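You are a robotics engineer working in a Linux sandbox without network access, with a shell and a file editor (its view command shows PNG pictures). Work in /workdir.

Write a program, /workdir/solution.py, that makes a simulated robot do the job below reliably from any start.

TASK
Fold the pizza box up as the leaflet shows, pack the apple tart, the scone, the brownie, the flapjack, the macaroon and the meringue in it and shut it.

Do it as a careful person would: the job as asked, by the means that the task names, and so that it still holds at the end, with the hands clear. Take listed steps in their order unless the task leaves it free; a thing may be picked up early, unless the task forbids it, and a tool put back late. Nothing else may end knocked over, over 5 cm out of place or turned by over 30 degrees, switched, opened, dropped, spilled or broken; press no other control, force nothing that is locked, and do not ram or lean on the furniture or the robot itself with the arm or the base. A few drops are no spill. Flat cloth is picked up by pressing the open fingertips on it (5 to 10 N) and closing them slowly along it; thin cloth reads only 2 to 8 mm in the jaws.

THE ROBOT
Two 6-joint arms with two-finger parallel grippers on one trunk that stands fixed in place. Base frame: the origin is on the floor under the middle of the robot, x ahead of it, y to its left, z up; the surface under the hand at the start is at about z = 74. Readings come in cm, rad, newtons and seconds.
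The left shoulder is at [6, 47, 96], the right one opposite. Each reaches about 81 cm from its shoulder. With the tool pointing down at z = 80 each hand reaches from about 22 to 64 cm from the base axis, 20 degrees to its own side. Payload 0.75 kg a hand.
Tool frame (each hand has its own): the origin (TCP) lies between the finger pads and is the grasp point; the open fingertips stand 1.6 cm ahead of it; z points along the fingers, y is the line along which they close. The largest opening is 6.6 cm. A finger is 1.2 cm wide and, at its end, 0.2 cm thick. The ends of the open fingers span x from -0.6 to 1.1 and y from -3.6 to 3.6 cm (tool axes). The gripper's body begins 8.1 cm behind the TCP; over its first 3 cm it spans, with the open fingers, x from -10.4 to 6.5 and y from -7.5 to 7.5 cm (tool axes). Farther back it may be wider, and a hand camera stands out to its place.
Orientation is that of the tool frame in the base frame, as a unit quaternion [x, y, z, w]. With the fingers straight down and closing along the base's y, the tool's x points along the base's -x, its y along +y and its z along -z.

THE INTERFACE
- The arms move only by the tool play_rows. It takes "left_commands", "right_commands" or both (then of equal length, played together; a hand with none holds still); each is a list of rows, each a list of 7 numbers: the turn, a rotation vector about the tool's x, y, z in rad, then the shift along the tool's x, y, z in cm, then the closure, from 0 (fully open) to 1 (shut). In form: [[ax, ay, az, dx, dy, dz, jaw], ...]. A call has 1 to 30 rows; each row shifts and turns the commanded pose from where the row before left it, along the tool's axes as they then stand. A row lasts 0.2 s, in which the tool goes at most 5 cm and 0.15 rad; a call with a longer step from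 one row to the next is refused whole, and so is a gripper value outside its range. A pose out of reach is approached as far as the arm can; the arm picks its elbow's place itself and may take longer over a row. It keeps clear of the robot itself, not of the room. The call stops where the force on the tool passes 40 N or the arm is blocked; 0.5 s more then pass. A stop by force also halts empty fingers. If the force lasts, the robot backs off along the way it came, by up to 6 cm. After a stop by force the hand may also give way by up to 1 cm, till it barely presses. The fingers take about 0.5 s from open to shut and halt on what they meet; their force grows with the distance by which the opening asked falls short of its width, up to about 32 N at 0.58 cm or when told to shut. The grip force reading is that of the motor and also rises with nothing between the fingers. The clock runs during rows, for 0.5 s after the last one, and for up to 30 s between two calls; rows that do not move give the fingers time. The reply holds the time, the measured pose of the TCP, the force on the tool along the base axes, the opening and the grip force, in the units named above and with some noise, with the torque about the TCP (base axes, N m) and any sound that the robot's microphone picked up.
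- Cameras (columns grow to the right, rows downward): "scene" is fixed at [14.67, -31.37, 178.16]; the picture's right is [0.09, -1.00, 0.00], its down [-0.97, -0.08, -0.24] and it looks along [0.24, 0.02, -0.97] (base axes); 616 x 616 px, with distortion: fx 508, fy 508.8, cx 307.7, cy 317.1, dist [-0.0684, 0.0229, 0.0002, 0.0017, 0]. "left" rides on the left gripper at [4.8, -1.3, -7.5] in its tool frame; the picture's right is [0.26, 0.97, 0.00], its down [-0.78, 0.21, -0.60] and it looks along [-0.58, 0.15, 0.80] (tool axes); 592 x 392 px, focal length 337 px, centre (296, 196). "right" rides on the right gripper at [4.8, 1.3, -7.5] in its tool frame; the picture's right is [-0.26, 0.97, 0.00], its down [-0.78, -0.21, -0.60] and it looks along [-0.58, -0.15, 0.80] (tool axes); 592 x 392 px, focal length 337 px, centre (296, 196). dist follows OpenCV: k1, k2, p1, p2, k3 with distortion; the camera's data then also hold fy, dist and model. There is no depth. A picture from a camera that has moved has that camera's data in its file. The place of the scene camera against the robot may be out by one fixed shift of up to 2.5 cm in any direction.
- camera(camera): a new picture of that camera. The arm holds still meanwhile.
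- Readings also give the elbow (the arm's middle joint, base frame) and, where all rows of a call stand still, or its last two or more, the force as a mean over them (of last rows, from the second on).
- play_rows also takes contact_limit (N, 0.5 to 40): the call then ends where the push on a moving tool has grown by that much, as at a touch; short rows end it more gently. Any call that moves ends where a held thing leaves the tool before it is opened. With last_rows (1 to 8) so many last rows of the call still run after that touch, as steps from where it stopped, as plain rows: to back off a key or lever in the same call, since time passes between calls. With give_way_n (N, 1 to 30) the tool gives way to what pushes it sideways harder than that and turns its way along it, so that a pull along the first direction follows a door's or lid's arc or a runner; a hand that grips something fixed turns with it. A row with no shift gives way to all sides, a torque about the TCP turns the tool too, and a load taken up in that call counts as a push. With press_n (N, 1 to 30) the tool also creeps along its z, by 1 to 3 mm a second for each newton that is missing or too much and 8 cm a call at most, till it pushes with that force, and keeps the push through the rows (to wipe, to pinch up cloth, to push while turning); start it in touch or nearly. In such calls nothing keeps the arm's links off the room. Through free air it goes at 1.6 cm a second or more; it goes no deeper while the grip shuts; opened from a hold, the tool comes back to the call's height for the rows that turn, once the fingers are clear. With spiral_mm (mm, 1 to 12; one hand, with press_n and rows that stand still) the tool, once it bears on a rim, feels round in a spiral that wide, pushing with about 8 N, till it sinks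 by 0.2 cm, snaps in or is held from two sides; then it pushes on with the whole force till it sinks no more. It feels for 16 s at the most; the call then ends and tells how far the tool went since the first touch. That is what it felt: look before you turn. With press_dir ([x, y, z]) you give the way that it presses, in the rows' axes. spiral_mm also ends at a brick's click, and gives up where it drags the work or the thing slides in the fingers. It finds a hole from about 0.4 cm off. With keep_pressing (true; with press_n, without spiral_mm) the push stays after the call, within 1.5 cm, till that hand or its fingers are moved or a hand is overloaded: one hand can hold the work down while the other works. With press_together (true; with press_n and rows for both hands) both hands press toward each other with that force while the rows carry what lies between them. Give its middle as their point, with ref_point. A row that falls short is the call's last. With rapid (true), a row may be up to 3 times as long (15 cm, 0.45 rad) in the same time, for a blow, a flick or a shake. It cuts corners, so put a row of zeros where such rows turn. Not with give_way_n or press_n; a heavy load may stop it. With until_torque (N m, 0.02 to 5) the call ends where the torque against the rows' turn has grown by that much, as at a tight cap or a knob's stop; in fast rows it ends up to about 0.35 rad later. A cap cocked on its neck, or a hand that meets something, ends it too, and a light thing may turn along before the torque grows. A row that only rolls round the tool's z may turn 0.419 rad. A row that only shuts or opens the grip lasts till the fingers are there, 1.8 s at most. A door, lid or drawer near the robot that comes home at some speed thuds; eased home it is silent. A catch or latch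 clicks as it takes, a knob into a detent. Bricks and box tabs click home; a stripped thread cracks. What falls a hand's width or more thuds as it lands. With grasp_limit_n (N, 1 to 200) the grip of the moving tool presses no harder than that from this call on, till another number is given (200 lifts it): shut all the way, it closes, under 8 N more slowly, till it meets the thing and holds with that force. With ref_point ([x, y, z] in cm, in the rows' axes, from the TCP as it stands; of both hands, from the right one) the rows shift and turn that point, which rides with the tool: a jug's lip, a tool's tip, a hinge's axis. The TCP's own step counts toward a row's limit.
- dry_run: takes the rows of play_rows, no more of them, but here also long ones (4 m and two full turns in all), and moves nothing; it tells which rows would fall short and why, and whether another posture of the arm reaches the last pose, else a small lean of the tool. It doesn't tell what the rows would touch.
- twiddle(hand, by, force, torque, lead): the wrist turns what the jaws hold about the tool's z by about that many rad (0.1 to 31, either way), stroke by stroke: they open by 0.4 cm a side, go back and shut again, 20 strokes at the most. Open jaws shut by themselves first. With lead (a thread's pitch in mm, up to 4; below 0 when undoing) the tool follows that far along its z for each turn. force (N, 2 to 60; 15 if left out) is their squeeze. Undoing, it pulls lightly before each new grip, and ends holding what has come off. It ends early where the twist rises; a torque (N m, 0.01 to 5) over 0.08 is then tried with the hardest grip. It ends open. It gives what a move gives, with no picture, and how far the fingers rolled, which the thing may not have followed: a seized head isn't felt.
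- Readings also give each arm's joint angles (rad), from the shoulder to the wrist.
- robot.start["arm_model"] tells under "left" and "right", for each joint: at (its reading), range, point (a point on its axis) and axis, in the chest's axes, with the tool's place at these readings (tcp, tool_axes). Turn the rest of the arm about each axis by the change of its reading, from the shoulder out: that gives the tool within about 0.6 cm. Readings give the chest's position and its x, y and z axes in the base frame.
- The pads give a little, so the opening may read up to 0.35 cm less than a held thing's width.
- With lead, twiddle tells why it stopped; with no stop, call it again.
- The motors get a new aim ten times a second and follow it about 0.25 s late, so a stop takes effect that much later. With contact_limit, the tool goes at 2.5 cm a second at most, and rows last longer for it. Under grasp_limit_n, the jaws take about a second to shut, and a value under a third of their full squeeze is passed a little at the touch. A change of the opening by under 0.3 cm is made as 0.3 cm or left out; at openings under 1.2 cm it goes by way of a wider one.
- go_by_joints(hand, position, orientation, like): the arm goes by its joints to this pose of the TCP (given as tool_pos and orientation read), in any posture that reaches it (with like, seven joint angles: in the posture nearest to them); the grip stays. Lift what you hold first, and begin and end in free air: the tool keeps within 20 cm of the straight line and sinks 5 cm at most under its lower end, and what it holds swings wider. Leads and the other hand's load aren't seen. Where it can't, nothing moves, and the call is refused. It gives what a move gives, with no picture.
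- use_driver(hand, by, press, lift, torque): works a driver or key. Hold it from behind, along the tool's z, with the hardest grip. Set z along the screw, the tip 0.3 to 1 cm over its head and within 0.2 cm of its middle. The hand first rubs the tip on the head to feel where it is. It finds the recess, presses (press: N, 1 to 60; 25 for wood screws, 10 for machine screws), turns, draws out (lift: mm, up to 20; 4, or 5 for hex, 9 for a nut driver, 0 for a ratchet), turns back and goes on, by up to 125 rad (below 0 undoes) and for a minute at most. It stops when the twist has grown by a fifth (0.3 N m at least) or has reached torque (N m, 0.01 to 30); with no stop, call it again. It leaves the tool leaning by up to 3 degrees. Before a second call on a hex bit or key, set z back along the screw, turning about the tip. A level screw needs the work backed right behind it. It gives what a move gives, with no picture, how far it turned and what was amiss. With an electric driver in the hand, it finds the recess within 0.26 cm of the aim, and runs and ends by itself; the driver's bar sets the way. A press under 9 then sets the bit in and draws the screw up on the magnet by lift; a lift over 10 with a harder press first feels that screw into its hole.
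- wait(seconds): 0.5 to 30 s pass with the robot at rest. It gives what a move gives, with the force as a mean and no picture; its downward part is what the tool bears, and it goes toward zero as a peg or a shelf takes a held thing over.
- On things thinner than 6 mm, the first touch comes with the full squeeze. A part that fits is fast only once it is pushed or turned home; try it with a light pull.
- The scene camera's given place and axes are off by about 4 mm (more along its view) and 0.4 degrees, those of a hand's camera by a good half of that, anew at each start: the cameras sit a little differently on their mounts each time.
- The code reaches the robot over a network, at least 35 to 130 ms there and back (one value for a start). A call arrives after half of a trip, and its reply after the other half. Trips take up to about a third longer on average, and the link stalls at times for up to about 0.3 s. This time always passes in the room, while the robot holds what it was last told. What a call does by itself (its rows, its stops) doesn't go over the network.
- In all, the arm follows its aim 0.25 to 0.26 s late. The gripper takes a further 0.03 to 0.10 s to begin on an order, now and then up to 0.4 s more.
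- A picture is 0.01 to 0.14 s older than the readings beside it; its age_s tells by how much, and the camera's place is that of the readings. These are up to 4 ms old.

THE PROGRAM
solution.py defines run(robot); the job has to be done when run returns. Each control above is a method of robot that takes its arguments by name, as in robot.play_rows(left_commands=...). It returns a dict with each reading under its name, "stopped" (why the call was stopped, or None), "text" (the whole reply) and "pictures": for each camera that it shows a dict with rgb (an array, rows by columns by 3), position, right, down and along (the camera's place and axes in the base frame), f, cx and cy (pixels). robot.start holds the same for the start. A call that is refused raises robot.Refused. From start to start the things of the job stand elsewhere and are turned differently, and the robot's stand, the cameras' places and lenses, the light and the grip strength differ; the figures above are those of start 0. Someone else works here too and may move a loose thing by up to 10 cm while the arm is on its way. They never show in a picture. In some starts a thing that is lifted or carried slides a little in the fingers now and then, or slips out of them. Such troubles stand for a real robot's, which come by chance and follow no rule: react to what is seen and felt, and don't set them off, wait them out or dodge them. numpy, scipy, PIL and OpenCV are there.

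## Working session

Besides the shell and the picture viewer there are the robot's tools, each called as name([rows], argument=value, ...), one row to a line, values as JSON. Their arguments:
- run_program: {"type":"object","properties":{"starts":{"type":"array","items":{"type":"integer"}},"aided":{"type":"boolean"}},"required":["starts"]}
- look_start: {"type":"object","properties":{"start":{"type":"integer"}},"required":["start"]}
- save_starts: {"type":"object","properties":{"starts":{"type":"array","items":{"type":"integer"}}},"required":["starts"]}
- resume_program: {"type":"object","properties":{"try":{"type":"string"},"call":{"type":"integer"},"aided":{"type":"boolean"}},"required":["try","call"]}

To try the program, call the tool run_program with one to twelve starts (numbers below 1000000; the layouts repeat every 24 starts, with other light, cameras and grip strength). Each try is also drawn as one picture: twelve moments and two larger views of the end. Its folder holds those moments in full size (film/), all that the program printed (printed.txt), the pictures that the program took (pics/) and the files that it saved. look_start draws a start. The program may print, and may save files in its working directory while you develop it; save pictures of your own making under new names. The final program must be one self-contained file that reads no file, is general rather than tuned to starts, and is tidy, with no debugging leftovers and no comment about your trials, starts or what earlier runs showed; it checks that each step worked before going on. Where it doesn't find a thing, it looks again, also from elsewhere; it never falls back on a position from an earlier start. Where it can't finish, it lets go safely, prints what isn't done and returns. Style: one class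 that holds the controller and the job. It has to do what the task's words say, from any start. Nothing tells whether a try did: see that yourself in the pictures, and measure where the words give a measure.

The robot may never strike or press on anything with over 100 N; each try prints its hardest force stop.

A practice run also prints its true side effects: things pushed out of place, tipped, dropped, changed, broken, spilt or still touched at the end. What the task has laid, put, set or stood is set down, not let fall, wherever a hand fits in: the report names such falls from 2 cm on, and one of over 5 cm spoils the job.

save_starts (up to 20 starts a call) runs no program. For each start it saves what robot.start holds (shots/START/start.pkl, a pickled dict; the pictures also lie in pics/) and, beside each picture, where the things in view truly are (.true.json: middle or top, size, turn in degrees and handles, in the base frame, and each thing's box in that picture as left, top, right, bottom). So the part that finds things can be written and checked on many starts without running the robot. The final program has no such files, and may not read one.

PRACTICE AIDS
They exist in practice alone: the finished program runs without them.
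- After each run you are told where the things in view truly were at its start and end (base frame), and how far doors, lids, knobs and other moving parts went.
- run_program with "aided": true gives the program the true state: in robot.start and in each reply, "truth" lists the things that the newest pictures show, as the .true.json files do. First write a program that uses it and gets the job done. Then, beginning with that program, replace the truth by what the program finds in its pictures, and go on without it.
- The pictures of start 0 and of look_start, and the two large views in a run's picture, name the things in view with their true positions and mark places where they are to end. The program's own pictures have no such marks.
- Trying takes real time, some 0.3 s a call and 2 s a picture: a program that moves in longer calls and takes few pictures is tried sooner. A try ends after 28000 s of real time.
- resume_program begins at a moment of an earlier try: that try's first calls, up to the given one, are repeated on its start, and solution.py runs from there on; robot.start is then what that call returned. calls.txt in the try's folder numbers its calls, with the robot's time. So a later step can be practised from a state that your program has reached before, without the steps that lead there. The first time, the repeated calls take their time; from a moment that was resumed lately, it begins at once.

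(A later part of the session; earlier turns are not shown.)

```bash
cd /workdir; cat src/b_ctrl.py
```

```text
    # ---------------------------------------------------------------- the arms

    def start_arms(self):
        self.reading = self.robot.start
        self.closure = dict.fromkeys(HANDS, 0.0)
        self.errors = {hand: np.zeros(len(ARM_DOUBT)) for hand in HANDS}
        self.drag = {hand: np.zeros(6) for hand in HANDS}       # which way each joint last moved
        self.goal, self.command, self.was, self.mount = {}, {}, {}, {}
        for hand in HANDS:
            place, axes = self.read_pose(hand)
            self.mount[hand] = pinhole(self.reading["pictures"][hand]).seen_from(axes, place)
            self.was[hand] = self.joints(hand)
            self.rebase(hand)

    def read_pose(self, hand):
        return (np.array(self.reading[hand + "_tool_pos"], float),
                Rotation.from_quat(self.reading[hand + "_orientation"]).as_matrix())

    def joints(self, hand="right"):
        listed = np.delete(np.array(self.reading[hand + "_joint angles"], float), 2)
        exact = inverse_kinematics(*self.read_pose(hand), hand, listed)
        return listed if exact is None or np.abs(exact - listed).max() > 0.03 else exact

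    def pose(self, hand="right"):
        return true_pose(self.joints(hand), hand, self.errors[hand])

    def fingertip(self, finger, hand="right"):
        place, axes = self.pose(hand)
        return place + axes @ vec(0, finger * self.opening(hand) / 2, TIP)

    def opening(self, hand="right"):
        return self.reading[hand + "_opening"]

    def force(self, hand="right"):
        return np.array(self.reading.get(hand + "_mean force", self.reading[hand + "_wrist_force"]), float)

    def posture(self, place, axes, hand="right", near=None):
        """The joint readings at which the tool truly has this pose, or None."""
        errors = self.errors[hand]
        tilt = spin(vec(*errors[9:11], 0))
        q = inverse_kinematics(shoulder(hand) + (place - shoulder(hand) - errors[6:9]) @ tilt, tilt.T @ axes, hand,
                               None if near is None else near + errors[:6])
        return None if q is None else q - errors[:6]

    def solve(self, place, axes, hand, near=None):
        q = self.posture(place, axes, hand, near)
        if q is None:
            raise Unfinished("a place is out of the arm's reach")
        return q

    def strain(self, q, hand, push):
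        return joint_strain(q + self.errors[hand][:6], hand, push)

    def command_for(self, q, hand):
        """The pose to command so that the soft joints come to rest at q."""
        return forward_kinematics(q - gravity_sag(q) + JOINT_LAG * self.drag[hand], hand)

    def rebase(self, hand):
        """Takes a free hand's measured pose as the start of its next move."""
        q = self.joints(hand)
        told = inverse_kinematics(*self.command[hand], hand, q) if hand in self.command else None
        if told is not None:
            stood = np.abs(q - self.was[hand]) < 0.006
            self.drag[hand] = np.where(stood, np.clip((told + gravity_sag(q) - q) / JOINT_LAG, -1, 1), self.drag[hand])
        self.goal[hand] = (*self.pose(hand), np.zeros(3))
        self.command[hand] = self.command_for(q, hand)

    def feel(self, hand="right"):
        """Takes a pressing hand's measured pose and push as the start of its next move.

        Returns by how much the joints' command lies beyond what these two explain."""
        q, push = self.joints(hand), -self.force(hand)
        self.goal[hand] = (*self.pose(hand), push)
        told = inverse_kinematics(*self.command[hand], hand, q)
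        return np.zeros(6) if told is None else told - q - self.strain(q, hand, push)

    def move(self, *waypoints, hand="right", step=3.0, swing=6.5, loaded=False, bias=None, **options):
        """Goes through the waypoints by at most step cm and swing degrees a row; tells whether nothing stopped it.

        A loaded hand goes on from where it was told to be, a free one from where it is."""
        if not loaded:
            self.rebase(hand)
        (place, axes, push), sent, closure = self.goal[hand], self.command[hand], self.closure[hand]
        self.was[hand] = self.joints(hand)
        q = self.solve(place, axes, hand, self.was[hand])
        strained = q + self.strain(q, hand, push)
        rows, states = [], []
        for to_place, to_axes, opening, to_push in waypoints:
            to_closure = closure if opening is None else float(np.clip(1 - opening / OPEN, 0, 1))
            twist = rotvec(axes.T @ to_axes)
            count = math.ceil(max(np.linalg.norm(to_place - place) / step, math.degrees(np.linalg.norm(twist)) / swing,
                                  np.linalg.norm(to_push - push) / 8, 0.5) - 1e-6)
            for part in np.arange(1, count + 1) / count:
                goal = place + (to_place - place) * part, axes @ spin(twist * part), push + (to_push - push) * part
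                q, before = self.solve(*goal[:2], hand, q), strained
                strained = q + self.strain(q, hand, goal[2])
                self.drag[hand] = np.clip(self.drag[hand] + (strained - before) / 0.003, -1, 1)
                command = self.command_for(strained, hand) if bias is None else forward_kinematics(strained + bias, hand)
                jaw = closure + (to_closure - closure) * part
                roll, way = rotvec(sent[1].T @ command[1]), command[0] - sent[0]
                pieces = math.ceil(max(np.linalg.norm(roll) / 0.148, np.linalg.norm(way) / 4.9, 1))
                for _ in range(pieces):
                    rows.append([float(v) for v in (*(roll / pieces), *(sent[1].T @ way / pieces), jaw)])
                    sent = sent[0] + way / pieces, sent[1] @ spin(roll / pieces)
                    states.append((goal, sent, jaw, self.drag[hand]))
            place, axes, push, closure = to_place, to_axes, to_push, to_closure
        for first in range(0, len(rows), 30):
            batch = rows[first:first + 30]
            self.reading = self.robot.play_rows(**{hand + "_commands": batch}, **options)
            self.goal[hand], self.command[hand], self.closure[hand], self.drag[hand] = states[first + len(batch) - 1]
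            self.clicks += self.reading["text"].count("click")
            if self.reading["stopped"] or "out of reach" in self.reading["text"]:
                self.goal[hand], self.command[hand] = (*self.pose(hand), np.zeros(3)), self.read_pose(hand)
                self.drag[hand] = np.clip(gravity_sag(self.joints(hand)) / JOINT_LAG, -1, 1)
                if self.closure[hand] < 1:
                    self.closure[hand] = float(np.clip(1 - self.opening(hand) / OPEN, 0, 1))
                return False
        return True

    def settle(self, place, axes, hand="right", opening=None, within=0.15, **options):
        """Goes to a pose in free air and corrects what the joints fall short by."""
        for _ in range(3):
            self.move(aim(place, axes, opening), hand=hand, **options)
            if (np.linalg.norm(self.fingertip(0, hand) - place - TIP * axes[:, 2]) < within
                    and np.linalg.norm(rotvec(self.pose(hand)[1].T @ axes)) < 0.015):
                return

    def shift(self, by, hand="right", opening=None, **options):
        place, axes = self.goal[hand][:2] if options.get("loaded") else self.pose(hand)
        return self.move(aim(place + by, axes, opening), hand=hand, **options)

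    def grip(self, opening, hand="right", **options):
        place, axes, push = self.goal[hand]
        return self.move(aim(place, axes, opening, push), hand=hand, loaded=True, **options)

    def pause(self, seconds):
        self.reading = self.robot.wait(seconds=seconds)

    def travel(self, place, axes, hand="right", opening=None, floor=9.5):
        """Goes to a pose through the air, by the joints, with the TCP at least floor cm over the table."""
        now, now_axes = self.pose(hand)
        start, end = (vec(*p[:2], max(p[2], TABLE + floor)) for p in (now, place))
        first, last = self.solve(start, now_axes, hand, self.joints(hand)), self.solve(end, axes, hand)
        way = [aim(start, now_axes)] if start[2] > now[2] + 0.1 else []
        count = math.ceil(max(np.abs(last - first).max() / 0.11, np.linalg.norm(end - start) / 3.5, 1))
        for part in np.arange(1, count + 1) / count:
            on_way, way_axes = true_pose(first + (last - first) * part, hand, self.errors[hand])
            on_way[2] = max(on_way[2], TABLE + floor)
            way.append(aim(on_way, way_axes, opening))
        return self.move(*way, aim(place, axes, opening), hand=hand, step=4.0, swing=7.5)

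    def park(self, hand):
        """Takes a hand out of the other one's way and out of the scene camera's view of the work."""
        self.travel(*PARKED[hand], hand, floor=16)
```

```bash
cd /workdir; cat src/c_see.py
```

```text
    # ---------------------------------------------------------------- seeing the box

    def at(self, x, y, z=0.0):
        return self.centre + turn(UP, self.yaw) @ vec(x, y, z)

    def camera_pose(self, q, hand, errors):
        (place, axes), mount = true_pose(q, hand, errors), self.mount[hand]
        return {"place": place + axes @ (mount.place + errors[11:14]), "axes": axes @ spin(errors[14:]) @ mount.axes}

    def view(self, camera):
        view = pinhole(self.robot.camera(camera=camera)["pictures"][camera])
        if camera == "scene":
            return view._replace(place=view.place + self.scene_error)
        return view._replace(**self.camera_pose(self.joints(camera), camera, self.errors[camera]))

    def view_of(self, focus, axes, hand, height):
        """A picture of a point, taken with the hand's axes as given and the fingertips this high; None if out of reach."""
        sight = axes @ unit(vec(-0.4, -0.1 * mirror(hand), 0.9))
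        camera = axes @ self.mount[hand].place
        place = focus - camera - sight * (TABLE + height + TIP + camera[2] - focus[2]) / -sight[2]
        q = self.posture(place, axes, hand)
        if joint_margin(q) < 0.12 or q[2] < 0.35 or q[4] < 0.2 or place[0] < 26:
            return None
        self.travel(place, axes, hand, opening=OPEN, floor=min(height, self.headroom()))
        self.pause(0.5)
        return self.view(hand)

    def headroom(self):
        """The height over the table at which the TCP passes over the box."""
        frames = panel_frames(self.angles)
        return max(9.5, self.folded(frames, np.arange(len(RIM_PANEL)), RIM_PLACE)[:, 2].max() + 4)

    def card_distance(self, view, frames, pixels):
        """How far from the camera the rays through these pixels meet the folded card."""
        rays, nearest = view.rays(pixels), np.full(len(pixels), np.inf)
        for name, (axes, shift) in frames.items():
            start, way, (corners, _, normals) = (view.place - shift) @ axes, rays @ axes, EDGES[name]
            for face in (0, CARD):
                distance = (face - start[2]) / np.where(np.abs(way[:, 2]) < 1e-6, 1e-6, way[:, 2])
                inside = ((start + way * distance[:, None]) @ normals.T <= np.sum(corners * normals, axis=1)).all(axis=1)
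                nearest = np.where(inside & (distance > 0), np.minimum(nearest, distance), nearest)
        return nearest

    def folded(self, frames, which, points, shifted=True):
        axes, shifts = (np.array(part)[RIM_PANEL[which]] for part in zip(*frames.values()))
        return np.einsum("nij,nj->ni", axes, points) + shifts * shifted

    def outline(self, view, angles):
        """The rim points that show as edges: their numbers, flat places, pixels and normals, and which have the table behind them."""
        frames, every = panel_frames(angles), np.arange(len(RIM_PANEL))
        places = self.folded(frames, every, RIM_PLACE)
        pixels = view.pixels(places)
        along, outward, face = (view.pixels(places + self.folded(frames, every, way, False)) - pixels for way in
                                (0.1 * np.cross(RIM_NORMAL, UP), 0.1 * RIM_NORMAL, np.tile(CARD * UP, (len(every), 1))))
        normals = along[:, ::-1] * (1, -1) / (np.linalg.norm(along, axis=1, keepdims=True) + 1e-9)
        normals *= np.where(np.sum(normals * outward, axis=1, keepdims=True) < 0, -1, 1)
        upper = np.sum(normals * face, axis=1, keepdims=True) > 0
        pixels, distance = pixels + upper * face, np.linalg.norm(places - view.place, axis=1)
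        size = vec(*view.colours.shape[1::-1])
        which = np.flatnonzero((np.abs(pixels - size / 2) < size / 2 - 4).all(axis=1))
        step = normals[which] * view.f / distance[which, None]
        before, behind, beyond = (self.card_distance(view, frames, pixels[which] + step * cm) - distance[which]
                                  for cm in (-0.06, 0.1, 0.45))
        shown = (before > -1) & (behind > 1.2) & (beyond > 1.2)
        which = which[shown]
        return (which, RIM_PLACE[which] + upper[which] * CARD * UP, pixels[which], normals[which],
                np.isinf(behind[shown]) & np.isinf(beyond[shown]))

    def edge_layers(self, view):
        """How yellow and how bright each pixel is; what the black fingers hide is left out."""
        red, green, blue = np.moveaxis(view.colours, -1, 0)
        layers = np.dstack([1.7 * green - blue - 0.7 * red, (red + green) / 2])
        dark = ((red < np.percentile(red, 85) - 1.05) & (layers[..., 0] < np.percentile(layers[..., 0], 85))).astype(np.uint8)
        fingers = cv2.dilate(cv2.morphologyEx(dark, cv2.MORPH_OPEN, np.ones((9, 9), np.uint8)), np.ones((9, 9), np.uint8))
        layers[fingers > 0] = math.nan
        return layers

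    def edge_strength(self, layers, pixels, normals, on_table, reach):
        """How much of an edge there is at each whole pixel from -reach to reach along the normals."""
        steps = np.arange(-reach - 2, reach + 3)[None, :, None]
        profile = np.mean([sample(layers, (pixels + side * normals[:, ::-1] * (1, -1))[:, None] + steps * normals[:, None])
                           for side in (-2, 0, 2)], axis=0)
        drop = (profile[:, :-4] + profile[:, 1:-3] - profile[:, 3:-1] - profile[:, 4:]) / 2
        return np.where(on_table[:, None], drop[..., 0] / 0.15, np.abs(drop[..., 1]) / 0.3)

    def fit_box(self, view, pivot, pose, angles, free, doubt, reaches, unknown=()):
        """Moves the box and the free creases till the model's edges lie on those of the picture.

        pose is the box's (axes, origin); it tips about the pivot. doubt is how far off the pose (cm, degrees) and each
        free crease may be. Panels that hang on an unknown crease are left out."""
        layers, change = self.edge_layers(view), np.zeros(len(doubt))

        def changed(by):
            tip = spin(np.radians(vec(*by[3:5], 0)))
            return ((tip @ turn(UP, by[5]) @ pose[0], pivot + tip @ (pose[1] + by[:3] - pivot)),
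                    {**angles, **{name: angles[name] + more for name, more in zip(free, by[6:])}})

        def offsets(by):
            to_pose, to_angles = changed(by)
            moved = view.seen_from(*to_pose).pixels(self.folded(panel_frames(to_angles), which, places))
            return np.sum((moved - pixels) * normals, axis=1)

        for reach in reaches:
            now_pose, now_angles = changed(change)
            which, places, pixels, normals, on_table = self.outline(view.seen_from(*now_pose), now_angles)
            if len(which) < 20:
                return Fit(pose, angles, 0.0, *np.zeros((3, 0)))
            strength = self.edge_strength(layers, pixels, normals, on_table, reach)
            clear = np.isfinite(strength[:, reach]) & ~hanging_on(unknown)[RIM_PANEL[which]]
            strength = np.nan_to_num(strength)
            best = np.argmax(strength[:, 1:-1] * (1 - 0.4 * np.linspace(-1, 1, 2 * reach - 1) ** 2), axis=1) + 1
            before, peak, after = (strength[np.arange(len(best)), best + side] for side in (-1, 0, 1))
            found = best - reach + np.clip((after - before) / np.maximum(4 * peak - 2 * before - 2 * after, 1e-3), -1, 1)
            weight = np.clip((peak - 0.25) / 0.35, 0, 1) * clear * np.where(on_table | (reach < 10), 1, 0.1)
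            here = offsets(change)
            slopes = np.column_stack([(offsets(change + 0.01 * one) - here) / 0.01 for one in np.eye(len(doubt))])
            step = np.zeros(len(doubt))
            for scale in np.geomspace(reach, max(reach / 6, 0.8), 6):
                robust = weight / (1 + ((found - here - slopes @ step) / scale) ** 2) / (4 * scale ** 2 + 4)
                step = np.linalg.solve(slopes.T @ (slopes * robust[:, None]) + np.diag(doubt ** -2.0),
                                       slopes.T @ (robust * (found - here)) - change / doubt ** 2)
            change += step
        matched = clear & (peak > 0.35) & (np.abs(found - here - slopes @ step) < 1.6)
        self._debug = pixels, normals, on_table, clear, matched, found - here - slopes @ step, which
        pose, angles = changed(change)
        return Fit(pose, angles, np.sum(matched & on_table) / (np.sum(clear & on_table) + 12),
                   self.folded(panel_frames(angles), which, places)[matched],
                   (pixels + found[:, None] * normals)[matched], normals[matched])

    def agreement(self, view, layers, angles):
        """How well the picture bears out the edges that the box would show with these crease angles."""
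        _, _, pixels, normals, on_table = self.outline(view, angles)
        strength = self.edge_strength(layers, pixels, normals, on_table, 3) * (1 - np.linspace(-0.7, 0.7, 7) ** 2)
        return float(np.nansum(np.clip(strength.max(axis=1), 0, 0.8) - 0.3))

    def best_angles(self, view, layers, angles, free):
        """The agreement and the crease angles that fit the picture best, tried crease by crease."""
        for name, (least, most) in [*free.items()] * min(len(free), 2):
            tries = [{**angles, name: angle} for angle in np.arange(least, most + 1, 3.0)]
            angles = max(tries, key=lambda one: self.agreement(view, layers, one))
        return self.agreement(view, layers, angles), angles

    def read_box(self, view, focus, free, guesses):
        """The box's pose, and the angles of the free creases within their ranges, from a picture of a hand's camera."""
        layers, fits, doubt = self.edge_layers(view), [], vec(0.4, 0.4, 0.08, 0.15, 0.15, 1, *[5] * len(free))
        for off, rough in [(0 * X, True), *((0.4 * off, False) for off in NEAR), *((off, True) for off in NEAR[1:])]:
            pose = self.fit_box(view, focus, (turn(UP, self.yaw), self.centre + off), self.angles, [],
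                                doubt[:6] * (vec(4, 4, 1, 1, 1, 4) if rough else 1), (40, 24, 12, 6, 4)[2 - 2 * rough:], free).pose
            _, angles = max((self.best_angles(view.seen_from(*pose), layers, {**self.angles, **guess}, free) for guess in guesses),
                            key=lambda found: found[0])
            fit = self.fit_box(view, focus, pose, angles, list(free), doubt, (6, 4, 4))
            if all(least - 7 < fit.angles[name] < most + 7 for name, (least, most) in free.items()):
                fits.append(fit)
                if fit.quality > 0.72:
                    break
        return max(fits, key=lambda fit: fit.quality, default=fit._replace(quality=0.0))

    def look(self, x, y, facing, free=(), guesses=({},), hand="right", height=17):
        """Measures the box anew, looking at its point (x, y) along the heading facing (in its own frame) or from elsewhere."""
        missed = 0
        for lean, more, higher in itertools.product((0, 15, 30), (0, 180, 45, -45, 90, -90), (0, 6)):
            focus, ahead = self.at(x, y), turn(UP, self.yaw + facing + more) @ X
            axes = turn(np.cross(unit(focus - shoulder(hand)), UP), lean) @ turn(UP, heading(ahead)) @ DOWN
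            view = self.view_of(focus - 4 * ahead, axes, hand, height + higher)
            if view is None:
                continue
            fit = self.read_box(view, focus, dict(free), guesses)
            if self.accept(view, fit, focus, free):
                return self.adopt(fit)
            missed += 1
            if missed > 7:
                break
            if missed % 3 == 1:
                self.find_box(self.yaw + np.arange(-45, 46, 3))
        raise Unfinished("the box could not be made out")

    def accept(self, view, fit, focus, free):
        return fit.quality > 0.55

    def search_box(self, view, yaws):
        """Finds the box anywhere on the table in a picture of the scene camera."""
        cell, half = 0.5, 84
        ground = np.stack([*np.meshgrid(np.arange(20, 80, cell), np.arange(-80, 30, cell), indexing="ij")], axis=-1)
        wide = np.pad(ground, ((half, half), (half, half), (0, 0)), "reflect", reflect_type="odd")
        yellow = sample(self.edge_layers(view)[..., 0], view.pixels(np.dstack([wide, np.full(wide.shape[:2], TABLE)])))
        card = np.nan_to_num(np.clip((yellow - np.nanpercentile(yellow[half:-half, half:-half], 30)) / 0.2, 0, 1), nan=0.3)
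        seen = view.seen_from(turn(UP, self.yaw), self.centre)
        _, _, pixels, normals, on_table = self.outline(seen, self.angles)
        rays = [seen.rays((pixels + side * normals * seen.f / np.linalg.norm(seen.place))[on_table]) for side in (-0.8, 0.8)]
        inside, outside = (seen.place - way * seen.place[2] / way[:, 2:] for way in rays)
        found = []
        for yaw in yaws:
            pattern = np.zeros((2 * half + 1, 2 * half + 1), np.float32)
            for points, sign in ((inside, 1), (outside, -1)):
                cells = np.clip(np.round((points @ turn(UP, yaw).T)[:, :2] / cell).astype(int), -half, half) + half
                np.add.at(pattern, tuple(cells.T), sign)
            scores = cv2.matchTemplate(card, pattern, cv2.TM_CCORR)
            found.append((scores.max(), yaw, *ground[np.unravel_index(scores.argmax(), scores.shape)]))
        _, yaw, x, y = max(found)
        centre = vec(x, y, TABLE)
        return self.fit_box(view, centre, (turn(UP, yaw), centre), self.angles, [], vec(1, 1, 1, 0.05, 0.05, 3), (8, 5, 4))

    def adopt(self, fit):
        self.centre, self.yaw, self.angles = vec(*fit.pose[1][:2], TABLE), heading(fit.pose[0][:, 0]), fit.angles

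    def find_box(self, yaws):
        """Looks for the box with the scene camera, with the arms out of its way."""
        for hand in HANDS:
            self.park(hand)
        for _ in range(3):
            fit = self.search_box(self.view("scene"), yaws)
            if fit.quality > 0.4:
                return self.adopt(fit)
        raise Unfinished("the box was not found")

    def calibrate(self, hand, wanted):
        """Learns how far an arm and its camera are from their readings, from pictures of the flat blank."""
        sightings, missed = [], 0
        foci = ((0, 12), (0, -14), (8, 14), (-8, -12), (8, -12), (-8, 14), (0, 30))

        def misfit(unknown):
            errors, (x, y, yaw) = unknown[:-3] * ARM_DOUBT, unknown[-3:]
            pose = turn(UP, self.yaw + yaw), self.centre + vec(x, y, 0)
            gaps = [np.sum((self.mount[hand]._replace(**self.camera_pose(q, hand, errors)).seen_from(*pose).pixels(fit.points)
                            - fit.pixels) * fit.normals, axis=1) for q, fit in sightings]
            return np.concatenate([*(np.arctan(gap) / 2 for gap in gaps), unknown[:-3], unknown[-3:] / (2 if hand == "right" else 0.01)])

        for number in range(400):
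            focus = self.at(*foci[number % len(foci)])
            roll = heading(focus - shoulder(hand)) + wrap(137.5 * number, 250)
            lean = turn(turn(UP, 97 * number) @ X, (0, 25, 12)[number % 3])
            view = self.view_of(focus, lean @ turn(UP, roll) @ DOWN, hand, (24, 15, 20, 13)[number % 4] if sightings else 26)
            if view is None:
                continue
            doubt = vec(1.5, 1.5, 0.7, 4, 4, 5) / min(1 + len(sightings), 3)
            fit = max((self.fit_box(view, self.fingertip(0, hand), (turn(UP, self.yaw), self.centre + off), self.angles, [], doubt,
                                    (40, 24, 12, 6, 4, 4)) for off in ([0 * X] if sightings else NEAR)), key=lambda fit: fit.quality)
            self.tell(f"calibrate {number} quality {fit.quality:.2f} n {len(fit.points)}", hand)
            if fit.quality < 0.55:
                missed += 1
                if missed > 10:
                    break
                if missed % 3 == 0:
                    self.find_box(np.arange(0, 360, 3))
                    sightings = []
                continue
            sightings.append((self.joints(hand), fit))
            unknown = np.concatenate([self.errors[hand] / ARM_DOUBT, np.zeros(3)])
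            unknown = optimize.least_squares(misfit, unknown).x
            self.errors[hand] = unknown[:-3] * ARM_DOUBT
            self.centre, self.yaw = self.centre + vec(*unknown[-3:-1], 0), self.yaw + unknown[-1]
            if len(sightings) == wanted:
                return
        raise Unfinished(f"the {hand} hand's camera did not make out the blank")
```

```bash
cd /workdir; cat src/d_fold.py
```

```text
    # ---------------------------------------------------------------- moves that fold card

    def crease(self, name):
        """A point of a panel's crease on the table, the way out along the flat panel, and the panel's width."""
        (x, y), out, width = PANELS[name].crease, PANELS[name].out, PANELS[name].width
        self.origin = vec(x, y, 0)
        return self.at(x, y), turn(UP, self.yaw + out) @ X, width

    def stance(self, hinge, out, least, most):
        """The hand's axes across a crease that keep the joints off their limits while it rolls from least to most.

        Also tells which finger is the outer one, how far the tip's corner hangs down and how far the roll can go."""
        axis, best = np.cross(out, UP), None
        for lean, outer in itertools.product((0, 8, -8, 16, -16, 24, -24), (1, -1)):
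            axes = turn(out, lean) @ np.column_stack([np.cross(UP, outer * out), outer * out, -UP])
            q, worst, reached = None, 0.25, least
            for roll in np.linspace(least, most, 16):
                rolled = turn(axis, roll) @ axes
                q = self.posture(hinge + 2 * rolled[:, 1] * outer - 0.5 * rolled[:, 2], rolled, near=q)
                if joint_margin(q) < 0.1:
                    break
                worst, reached = min(worst, joint_margin(q), abs(q[4]) - 0.08), roll
            score = reached / 50 + worst - abs(lean) * 1e-3
            if best is None or score > best[0]:
                best = score, axes, outer, max(0.6 * axes[2, 0], -1.1 * axes[2, 0]), reached
        return best[1:]

    def finger_aim(self, tip, axes, finger, opening, push=0.0, closing=None):
        """The waypoint that puts one fingertip (or with 0 their middle) at tip."""
        return aim(tip - axes @ vec(0, finger * opening / 2, TIP), axes, opening if closing is None else closing, push)

    def persist(self, *waypoints, hand="right", **options):
        """A loaded move that goes on where it is cut short only because the card has shifted in the jaws."""
        for _ in range(4):
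            if self.move(*waypoints, hand=hand, loaded=True, **options):
                return True
            if "left the tool" not in (self.reading["stopped"] or ""):
                break
            place, axes = self.pose(hand)
            gaps = [np.linalg.norm(w[0] - place) + 5 * np.linalg.norm(rotvec(axes.T @ w[1])) for w in waypoints]
            waypoints = waypoints[int(np.argmin(gaps)):]
        return False

    def pivot(self, out, finger, push, roll=0.0, opening=None, closing=None, slide=0.0, gain=0.7, rate=2.5, **options):
        """Rolls the hand and changes its opening about a fingertip that presses with the given push.

        With closing the jaws are told to close without the hand making up for it."""
        bias, now, tip = self.feel(), self.opening(), self.fingertip(finger)
        _, axes, felt = self.goal["right"]
        to = now if opening is None else opening
        count, way = math.ceil(max(abs(roll) / rate, abs(to - now) / 0.4, 1)), []
        for part in np.arange(1, count + 1) / count:
            goal = self.finger_aim(tip + out * slide * part, turn(np.cross(out, UP), roll * part) @ axes, finger,
                                   now + (to - now) * part, felt + (push - felt) * gain * min(1, 2 * part))
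            way.append(aim(*goal[:2], closing if opening is None else goal[2], goal[3]))
        return self.move(*way, way[-1], way[-1], loaded=True, bias=bias, swing=8, **options)

    def overloaded(self):
        return "force" in (self.reading["stopped"] or "")

    def bearing(self, out):
        """Where the table's push on the fingertips acts: from -0.5 at the inner tip to 0.5 at the outer one."""
        force, moment = self.force(), np.array(self.reading["right_moment"])
        return (100 * moment @ np.cross(out, UP) - TIP * force @ out) / max(force[2], 5.0) / self.opening()

    def held_angle(self, hinge, out, width, outer):
        """The angle at which the outer finger holds a panel: by its edge or, once it leans past the finger, by its face."""
        tip, across = self.fingertip(outer) - hinge - UP * CARD / 2, outer * self.pose()[1][:, 1]
        if tip @ across < 0:
            return math.degrees(math.atan2(tip[2], tip @ out)) - 1.5
        return math.degrees(math.atan2(across[2], across @ out) + math.acos(min((tip @ across + 0.33) / width, 1)))

    def prise(self, name, angle, to=100, width=None):
        """Raises a flat or low panel: one fingertip pins the card behind the crease, the other lifts the panel's edge."""
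        hinge, out, own_width = self.crease(name)
        axes, outer, heel, most = self.stance(hinge, out, -8, 48)
        width = width or own_width
        reach = width * cosd(angle)
        wide, axes = min(OPEN, reach + 1.9), turn(np.cross(out, UP), -7) @ axes

        def grasp(rolled):
            stage = 2 * angle + 1.25 * rolled
            down, squeeze = np.interp(stage, (16, 40, 70), (28, 21, 16)), np.interp(stage, (14, 24, 36, 56), (19, 15, 10, 6))
            return -down * UP - min(0.42 * down, 0.65 * squeeze * cosd(rolled)) * out, float(squeeze)

        tip = hinge + out * (reach + min(0.8, (OPEN - reach) / 2))
        above = self.finger_aim(tip + UP * (heel + 0.8), axes, outer, wide)
        self.travel(above[0] + UP * (1 + width * sind(angle)), axes, opening=wide, floor=self.headroom())
        self.settle(*above[:2])
        self.shift(-0.7 * UP, step=0.5)
        (push, pinch), rolled = grasp(0), -2
        self.pivot(out, outer, -8 * UP, gain=1)
        light = push * (0.35, 0.35, 0.85)
        self.pivot(out, outer, light, gain=0.85, roll=1.5)
        for _ in range(14):
            self.tell(f'level {math.degrees(math.asin(outer*self.pose()[1][2,1])):.1f} b {self.bearing(out):.2f}')
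            level = self.bearing(out) < 0.25 and self.force()[2] > 8
            if level or self.overloaded() or abs((self.fingertip(outer) - tip) @ out) > 1.5:
                break
            self.pivot(out, outer, light, roll=0.7 + angle / 50)
        for force, limit in ((light, 7), (push, pinch)):
            if level and not self.overloaded():
                self.pivot(out, -outer, force, closing=min(reach - 0.3, self.opening() - 0.8), grasp_limit_n=limit)
        self.tell(f'pinch b {self.bearing(out):.2f}')
        hinge = hinge + out * ((self.fingertip(outer) - hinge) @ out - reach + 0.12)
        while level and rolled < most - 1 and not self.overloaded() and (self.reading["right_gripper_force"] > 2.5 or angle > 15):
            missing = to - self.held_angle(hinge, out, width, outer)
            if missing < 2.5:
                break
            roll = min(np.interp(rolled + angle, (0, 8, 25), (1.5, 3, 6)), most - rolled, max(missing / 1.5, 2))
            rolled += roll
            push, pinch = grasp(rolled)
            self.pivot(out, -outer, push, roll=roll, closing=self.opening() - np.clip(0.07 * missing, 0.35, 0.8), grasp_limit_n=pinch)
            self.tell(f'rolled {rolled:.0f} held {self.held_angle(hinge, out, width, outer):.0f}')
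        self.pivot(out, -outer, -8 * UP, closing=min(OPEN, self.opening() + 0.8))
        self.pivot(out, -outer, -8 * UP, roll=min(0, 6 - rolled), opening=OPEN, rate=7, grasp_limit_n=200)
        self.shift(0.4 * out + UP * (2.5 + width * sind(angle + 20)), step=1.5)
        self.tell('off')

    def pin(self, hinge, out, inset, stance, over):
        """Comes down astride a crease and presses the inner fingertip on the card that far behind it."""
        axes, outer, heel, _ = stance
        tip = hinge - inset * out + UP * (CARD + heel)
        above = self.finger_aim(tip + UP * (over + 0.8), axes, -outer, OPEN)
        self.travel(above[0] + UP, axes, opening=OPEN, floor=self.headroom())
        self.settle(*above[:2])
        self.move(self.finger_aim(tip + 0.4 * UP, axes, -outer, OPEN), self.finger_aim(tip, axes, -outer, OPEN, 5), step=0.8)
        self.pivot(out, -outer, -18 * UP - 3 * out, gain=0.9)

    def fold_over(self, name, angle, to, lean=45, width=None, rise=0.0):
        """Folds a half-raised panel by closing the jaws on it, with one fingertip pinning the card behind its crease.

        rise is how high over that crease the panel's own begins."""
        hinge, out, own_width = self.crease(name)
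        stance = _, outer, _, lean = self.stance(hinge, out, -3, lean)
        width = width or own_width
        inset = min(OPEN - 0.75 - max(width * cosd(angle), 0) - rise / 2, width + 0.3 - 1.5 * rise)

        def gap(fold, roll):
            if fold < 90 + roll:
                return width * cosd(fold - roll) + CARD / 2 * sind(fold - roll) + (rise - CARD / 2) * sind(roll) + inset * cosd(roll)
            return (inset * sind(fold) + CARD / 2 * (1 + cosd(fold)) - rise * cosd(fold)) / sind(fold - roll)

        def farthest(fold):
            return min(fold, lean + math.degrees(math.acos(max((0.3 - inset * cosd(lean)) / width, -1))))

        roomy = inset > 0.7 * width
        to = farthest(to if roomy else min(to, 130))
        self.pin(hinge, out, inset, stance, rise + width * sind(angle))
        self.tell(f'down inset {inset:.1f} to {to:.0f} lean {lean:.0f}')
        push, upright = -22 * UP - 2 * out, min(to, 90 + lean)
        for third in (1, 2, 3):
            self.pivot(out, -outer, push, roll=lean / 3, rate=5, grasp_limit_n=20,
                       opening=min(OPEN, gap(angle + (upright - angle) * third / 3, lean * third / 3)))
        if to > upright:
            self.pivot(out, -outer, push, opening=gap(to, lean))
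        for _ in range(2 * roomy):
            inset, held = (hinge - self.fingertip(-outer)) @ out, self.held_angle(hinge + rise * UP, out, width, outer)
            self.tell(f'fold {to:.0f} held {held:.0f}')
            if gap(held, lean) - gap(farthest(to), lean) > 0.12 and not self.overloaded():
                self.pivot(out, -outer, push, opening=self.opening() + gap(farthest(to), lean) - gap(held, lean))
        self.pause(1.5)
        self.tell('folded')
        self.pivot(out, -outer, push / 2, roll=-lean / 2, opening=min(OPEN, inset + 2.2), rate=7, grasp_limit_n=200)
        self.pivot(out, -outer, push / 3, roll=-lean / 2, opening=OPEN, rate=7)
        self.shift(UP * (width + 1.5), step=1.5)
        self.tell('off')

    def take_side(self, name, along):
        """Grips a standing side by its faces; returns the pose of the hand."""
        hinge, out, width = self.crease(name)
        hinge, angle = hinge + turn(UP, self.yaw) @ Y * along, self.angles[name]
        axes = self.stance(hinge, out, angle - 90, 0)[0]
        rolled = turn(np.cross(out, UP), angle - 90)
        above, astride = (self.finger_aim(hinge + rolled @ UP * radius, rolled @ axes, 0, 2.4) for radius in (width + 1, width - 2.1))
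        self.travel(*above[:2], opening=2.4, floor=self.headroom())
        self.move(astride, step=1.5)
        self.tell('astride')
        self.grip(0, grasp_limit_n=200)
        self.tell('gripped')
        return astride[:2]

    def slide_box(self, name, x, y, yaw):
        """Slides the box to a place by one of its standing sides, turning it only once it is well on its way."""
        place, axes = self.take_side(name, along=4.0 if yaw == 180 else 0.5)
        change, goal, way = wrap(yaw - self.yaw), vec(x, y, TABLE), []
        for shifted, turned in ((0.3, 0), (0.6, 0.15), (0.85, 0.45), (1, 0.75), (1, 1)):
            spun = turn(UP, change * turned)
            way.append(aim(self.centre + (goal - self.centre) * shifted + spun @ (place - self.centre), spun @ axes, 0))
        if self.opening() < 0.6:
            self.persist(*way, step=1.0, swing=2.5)
        self.tell('carried')
        now, now_axes = self.pose()
        spun = turn(UP, heading(now_axes[:, 1]) - heading(axes[:, 1]))
        self.centre = vec(*(now + spun @ (self.centre - place))[:2], TABLE)
        self.yaw += heading(spun[:, 0])
        self.move(*[aim(now, now_axes, 2.4)] * 2, aim(now + 5 * UP, now_axes), loaded=True, step=1.5)

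    def swing_ear(self, name, to):
        """Takes an ear by its faces and swings it in about its upright crease, pressing the box down so that it stays."""
        side, end = (1 if "right" in name else -1), (1 if "back" in name else -1)
        self.origin = vec(9.65 * side, 9.82 * end, 0)
        box, lean, angle = turn(UP, self.yaw), min(self.angles[PANELS[name].parent], 90), self.angles[name]
        up = box @ vec(side * cosd(lean), 0, sind(lean))
        hinge, along = self.at(*np.multiply(PANELS[name].crease, 1), CARD / 2), box @ Y * end

        def holding(fold, opening, finger, height=2.9, force=0.0):
            reach = turn(up, fold * side * end) @ along
            axes = np.column_stack([finger * reach, np.cross(-up, finger * reach), -up])
            return self.finger_aim(hinge + reach * (4.2 - 0.25 * finger) + up * height, axes, 0, opening, force)

        def margin(finger):
            middle = self.posture(*holding((angle + to) / 2, 0, finger)[:2])
            return min(joint_margin(self.posture(*holding(fold, 0, finger)[:2], near=middle)) for fold in folds)

        folds, rest, height = np.linspace(angle, to, 24), 0.65 * (to - 14), 2.9
        finger = max((1, -1), key=margin)
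        self.travel(*holding(angle, 3, finger, 6)[:2], opening=3, floor=self.headroom())
        self.move(holding(angle, 3, finger), step=1.5)
        self.tell('astride')
        self.grip(0, grasp_limit_n=200)
        self.tell('gripped')
        for chunk in ([angle], *np.array_split(folds[1:], 5), [to] * 8, *np.array_split(np.linspace(to, rest, 11)[1:], 2)):
            self.persist(*(holding(fold, 0, finger, height, 9) for fold in chunk))
            height = float(np.clip(height + 0.025 * (self.force()[2] - 9), 2.3, 3.0))
            self.tell(f'ear {chunk[-1]:.0f} {height:.2f}')
        self.move(holding(rest, 2.5, finger, height, 5), *[holding(rest, 2.5, finger)] * 2, holding(rest, 2.5, finger, 6.5),
                  loaded=True, step=1.5)
        self.tell('off')

    def crease_wall_top(self, pinch):
        """Creases the narrow wall top: with the front wall pinned, the outer fingertip drags the standing inner wall up."""
        hinge, out, _ = self.crease("wall top")
        stance = _, outer, _, _ = self.stance(hinge, out, -8, 16)
        slope = self.angles["wall top"] + self.angles["inner wall"]
        inset = min(OPEN - 1.0 - PANELS["inner wall"].width * cosd(slope), 1.8)
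        self.pin(hinge, out, inset, stance, 0.7 + PANELS["inner wall"].width * sind(slope))
        self.tell(f'down inset {inset:.1f}')
        self.pivot(out, -outer, -20 * UP - 4 * out, roll=-1, opening=inset + 2.4, grasp_limit_n=12)
        self.pivot(out, -outer, -20 * UP - 4 * out, roll=-3, opening=inset + 1.0)
        push, first = -29 * (UP + 0.27 * out), None
        for squeeze, most in ((pinch, 13), (pinch + 2, 8)):
            self.pivot(out, -outer, push, gain=0.9)
            self.pivot(out, -outer, push, closing=self.opening() - 0.8, grasp_limit_n=15)
            first, rolled = first or self.opening(), 0
            self.tell('pinched')
            while rolled < most and first - self.opening() < 0.5 and not self.overloaded():
                rolled += 2.2
                self.pivot(out, -outer, push, roll=2.2, closing=self.opening() - 0.8, grasp_limit_n=squeeze)
                self.tell(f'lift {rolled:.0f}')
            if most < 13 or first - self.opening() > 0.5 or self.overloaded() or (hinge - self.fingertip(-outer)) @ out < inset - 0.7:
                break
            for _ in range(2):
                self.pivot(out, -outer, -22 * UP - 2 * out, roll=-rolled / 2, opening=inset + 1.5, grasp_limit_n=20)
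            self.pivot(out, -outer, push, opening=inset + 1.0)
        self.pivot(out, -outer, -8 * UP, roll=4 - rolled, opening=4.5, grasp_limit_n=200)
        self.shift(7 * UP, step=1.5)
        self.tell('off')

    def roll_in(self):
        """Drags the front wall upright by the foot of the inner wall, rolls that down over the ears and slides its tabs home.

        The box slides along under the hand: only the friction that the fingertip's push gives it holds the wall up."""
        hinge, out, _ = self.crease("front wall")
        axes, outer, heel, _ = self.stance(hinge - 3 * out, out, -27, 8)
        wall, clicks = self.angles["front wall"], self.clicks

        def leading(inward, height, opening=4.8, roll=27, push=0.0):
            return self.finger_aim(hinge - inward * out + UP * (height + heel), turn(np.cross(out, UP), -roll) @ axes, -outer, opening, push)

        inward, height = 2.75 - 5 * cosd(wall), 3.0 + 5 * sind(wall)
        above = leading(inward - 1.2, height + 1.8)
        self.travel(above[0] + UP, above[1], opening=4.8, floor=self.headroom())
        self.settle(*above[:2])
        self.move(leading(inward, height), step=0.5, grasp_limit_n=25)
        self.tell('on')
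        for point in ROLL_IN:
            for _ in range(4):
                self.persist(leading(*point), step=0.4)
                self.tell(f'lever {point}')
                jammed = self.overloaded() or self.force()[2] > 6 + point[-1]
                if not jammed:
                    break
                self.move(aim(self.pose()[0] + 0.35 * UP, self.pose()[1]), loaded=True)     # a dragged ear springs back
                self.tell('relieve')
            if jammed and self.fingertip(-outer)[2] > TABLE + heel + point[1] + 1.1:
                break
        else:
            for _ in range(3):
                self.grip(0, grasp_limit_n=25)
                self.tell('pinch')
                self.pivot(out, 0, -2 * UP, roll=-8, closing=0)         # lifts the tabs where they drag on the base
                self.tell('rocked')
                if self.opening() < 1.05:
                    break
                self.pivot(out, 0, -2 * UP, roll=8, closing=0, grasp_limit_n=4)
            for squeeze in (17, 13, 10, 8, 6):
                if self.clicks < clicks + 2 and self.fingertip(0)[2] > TABLE + heel + 0.8 and not self.overloaded():
                    self.pivot(out, 0, -31 * UP, closing=0, gain=0.9, grasp_limit_n=squeeze)
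                    self.tell(f'slide {squeeze}')
        self.centre = self.centre - out * max((hinge - self.fingertip(outer)) @ out, 0)
        self.pivot(out, 0, -5 * UP, closing=OPEN, gain=1, grasp_limit_n=200)
        self.tell('open')
        self.shift(6 * UP)
        self.tell('off')

    def seat_front(self):
        """Presses on the wall top with both fingertips till the tabs are home in their slots."""
        hinge, out, _ = self.crease("front wall")
        axes, _, heel, _ = self.stance(hinge, np.cross(UP, out), -3, 3)
        top = hinge - 0.4 * out + UP * (5.5 + heel) - 0.25 * axes[:, 0]
        above = self.finger_aim(top + UP, axes, 0, OPEN)
        self.travel(*above[:2], opening=OPEN, floor=self.headroom())
        self.settle(*above[:2])
        self.move(self.finger_aim(top, axes, 0, OPEN, 4), step=0.4)
        for force in (10, 18, 26, 31, 31):
            if not self.overloaded():
                self.pivot(out, 0, -force * UP, gain=0.9)
                self.tell(f'press {force}')
        self.pivot(out, 0, -3 * UP, gain=1)
        self.shift(4 * UP)
        self.tell('off')

    # ---------------------------------------------------------------- the steps of the leaflet

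    def look_along(self, name, free, guesses=({},)):
        """Looks along a crease, with the hand turned as it works there."""
        hinge, out, _ = self.crease(name)
        facing = heading(-self.stance(hinge, out, -8, 48)[0][:, 0]) - self.yaw
        self.look(*(turn(UP, -self.yaw) @ (hinge + 2 * out - self.centre))[:2], facing, free, guesses)

    def stand_up(self, name, least, fold, lean=45):
        """Creases a panel so far that it stays at an angle of least or more by itself."""
        self.look_along(name, {})
        for _ in range(9):
            angle = self.angles[name]
            if angle >= least:
                return
            if angle < 33:
                self.prise(name, max(angle, 0), to=min(fold, 105))
            else:
                self.fold_over(name, angle, fold, lean)
                fold, least = (fold + 3, least - 2) if angle > 0.8 * least else (fold, least)
            self.look_along(name, {name: (0, 72) if angle < 33 else (45, 108)})
        raise Unfinished(f"the {name} does not stay up")

    def move_box(self, side, x, y, yaw, within=2.0):
        """Slides the box to a place unless it is near it; tells whether it had to."""
        for attempt in range(4):
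            if np.linalg.norm(self.centre[:2] - (x, y)) < within and abs(wrap(self.yaw - yaw)) < 2 + within:
                return attempt > 0
            self.slide_box(side, x, y, yaw)
            self.look_along(side, {side: (60, 105)})
        raise Unfinished("the box could not be slid into reach")

    def fold_sides(self):
        first, second = SIDES if self.centre[0] > 43 else SIDES[::-1]
        self.stand_up(first, 90, 160)
        self.move_box(first, *WORK_PLACE)
        self.stand_up(second, 90, 160)

    def fold_ears(self, end, least, fold):
        for side in ("right", "left"):
            name = f"{side} {end} ear"
            x, y = PANELS[name].crease
            for attempt in range(5):
                self.move_box("right side", *WORK_PLACE, within=6)
                self.look(x, y, 180, {name: (45, 108) if attempt else (-54, 12), f"{side} side": (75, 99)})
                if self.angles[name] > least - 3 * attempt:
                    break
                self.swing_ear(name, fold + 3 * attempt)
            else:
                raise Unfinished(f"the {name} does not stay folded")

    def crease_front(self):
        """Creases the inner wall, the wall top and the front wall in turn."""
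        self.look_along("front wall", {})
        for attempt in range(7):
            if self.angles["inner wall"] > 39 - attempt:
                break
            self.prise("inner wall", max(self.angles["inner wall"], 0), to=88)
            self.look_along("front wall", {"inner wall": (0, 57)})
        else:
            raise Unfinished("the inner wall could not be raised")
        for attempt in range(9):
            wall, slope = self.angles["front wall"], self.angles["wall top"] + self.angles["inner wall"]
            if wall > 36:
                return
            if wall > 10 or (slope > 85 and attempt):
                self.prise("front wall", max(wall, 0), to=92, width=5.3)
                self.look_along("front wall", {"front wall": (0, 51), "inner wall": (-39, 60)})
                continue
            if slope > 64 and attempt:
                self.fold_over("wall top", slope, 146 + 6 * attempt, width=4.9, rise=WALL_TOP)
            else:
                self.crease_wall_top(min(18 + attempt, 22))
            self.angles["wall top"] = 48.0
            self.look_along("front wall", {"inner wall": (-39, 60)})
        raise Unfinished("the front wall could not be raised")

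    def lock_front(self):
        """Rolls the front wall and the inner wall over the ears and seats the tabs."""
        clicks, rolled = self.clicks, dict.fromkeys(FRONT, 90.0)
        loose = {"front wall": (15, 96), "inner wall": (12, 120)}
        for _ in range(8):
            wall = self.angles["front wall"]
            if wall > 80:
                self.seat_front()
            elif wall < 36:
                self.prise("front wall", wall, to=92, width=5.3)
            elif not self.move_box("right side", *WORK_PLACE, within=7):
                self.roll_in()
                self.angles.update(rolled)
                self.find_box(self.yaw + np.arange(-12, 13, 3))
            self.look_along("front wall", loose, (rolled, {"wall top": 48.0, "inner wall": 45.0}))
            if self.angles["front wall"] > 80 and self.clicks > clicks + 1 and wall > 80:
                self.angles.update(rolled, **{name: 90.0 for name in (*SIDES, "right front ear", "left front ear")})
                return
        raise Unfinished("the front wall is not locked")

    def fold_box(self):
        """Does the leaflet's steps up to those that shut the box."""
        self.fold_sides()
        self.fold_ears("front", 82, 156)
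        self.crease_front()
        self.lock_front()
        self.fold_ears("back", 84, 158)
        for name, least, fold, lean in (("right wing", 90, 158, 45), ("left wing", 90, 158, 45), ("flap", 62, 124, 35)):
            self.move_box("right side", *WORK_PLACE, within=6)
            self.stand_up(name, least, fold, lean)
```

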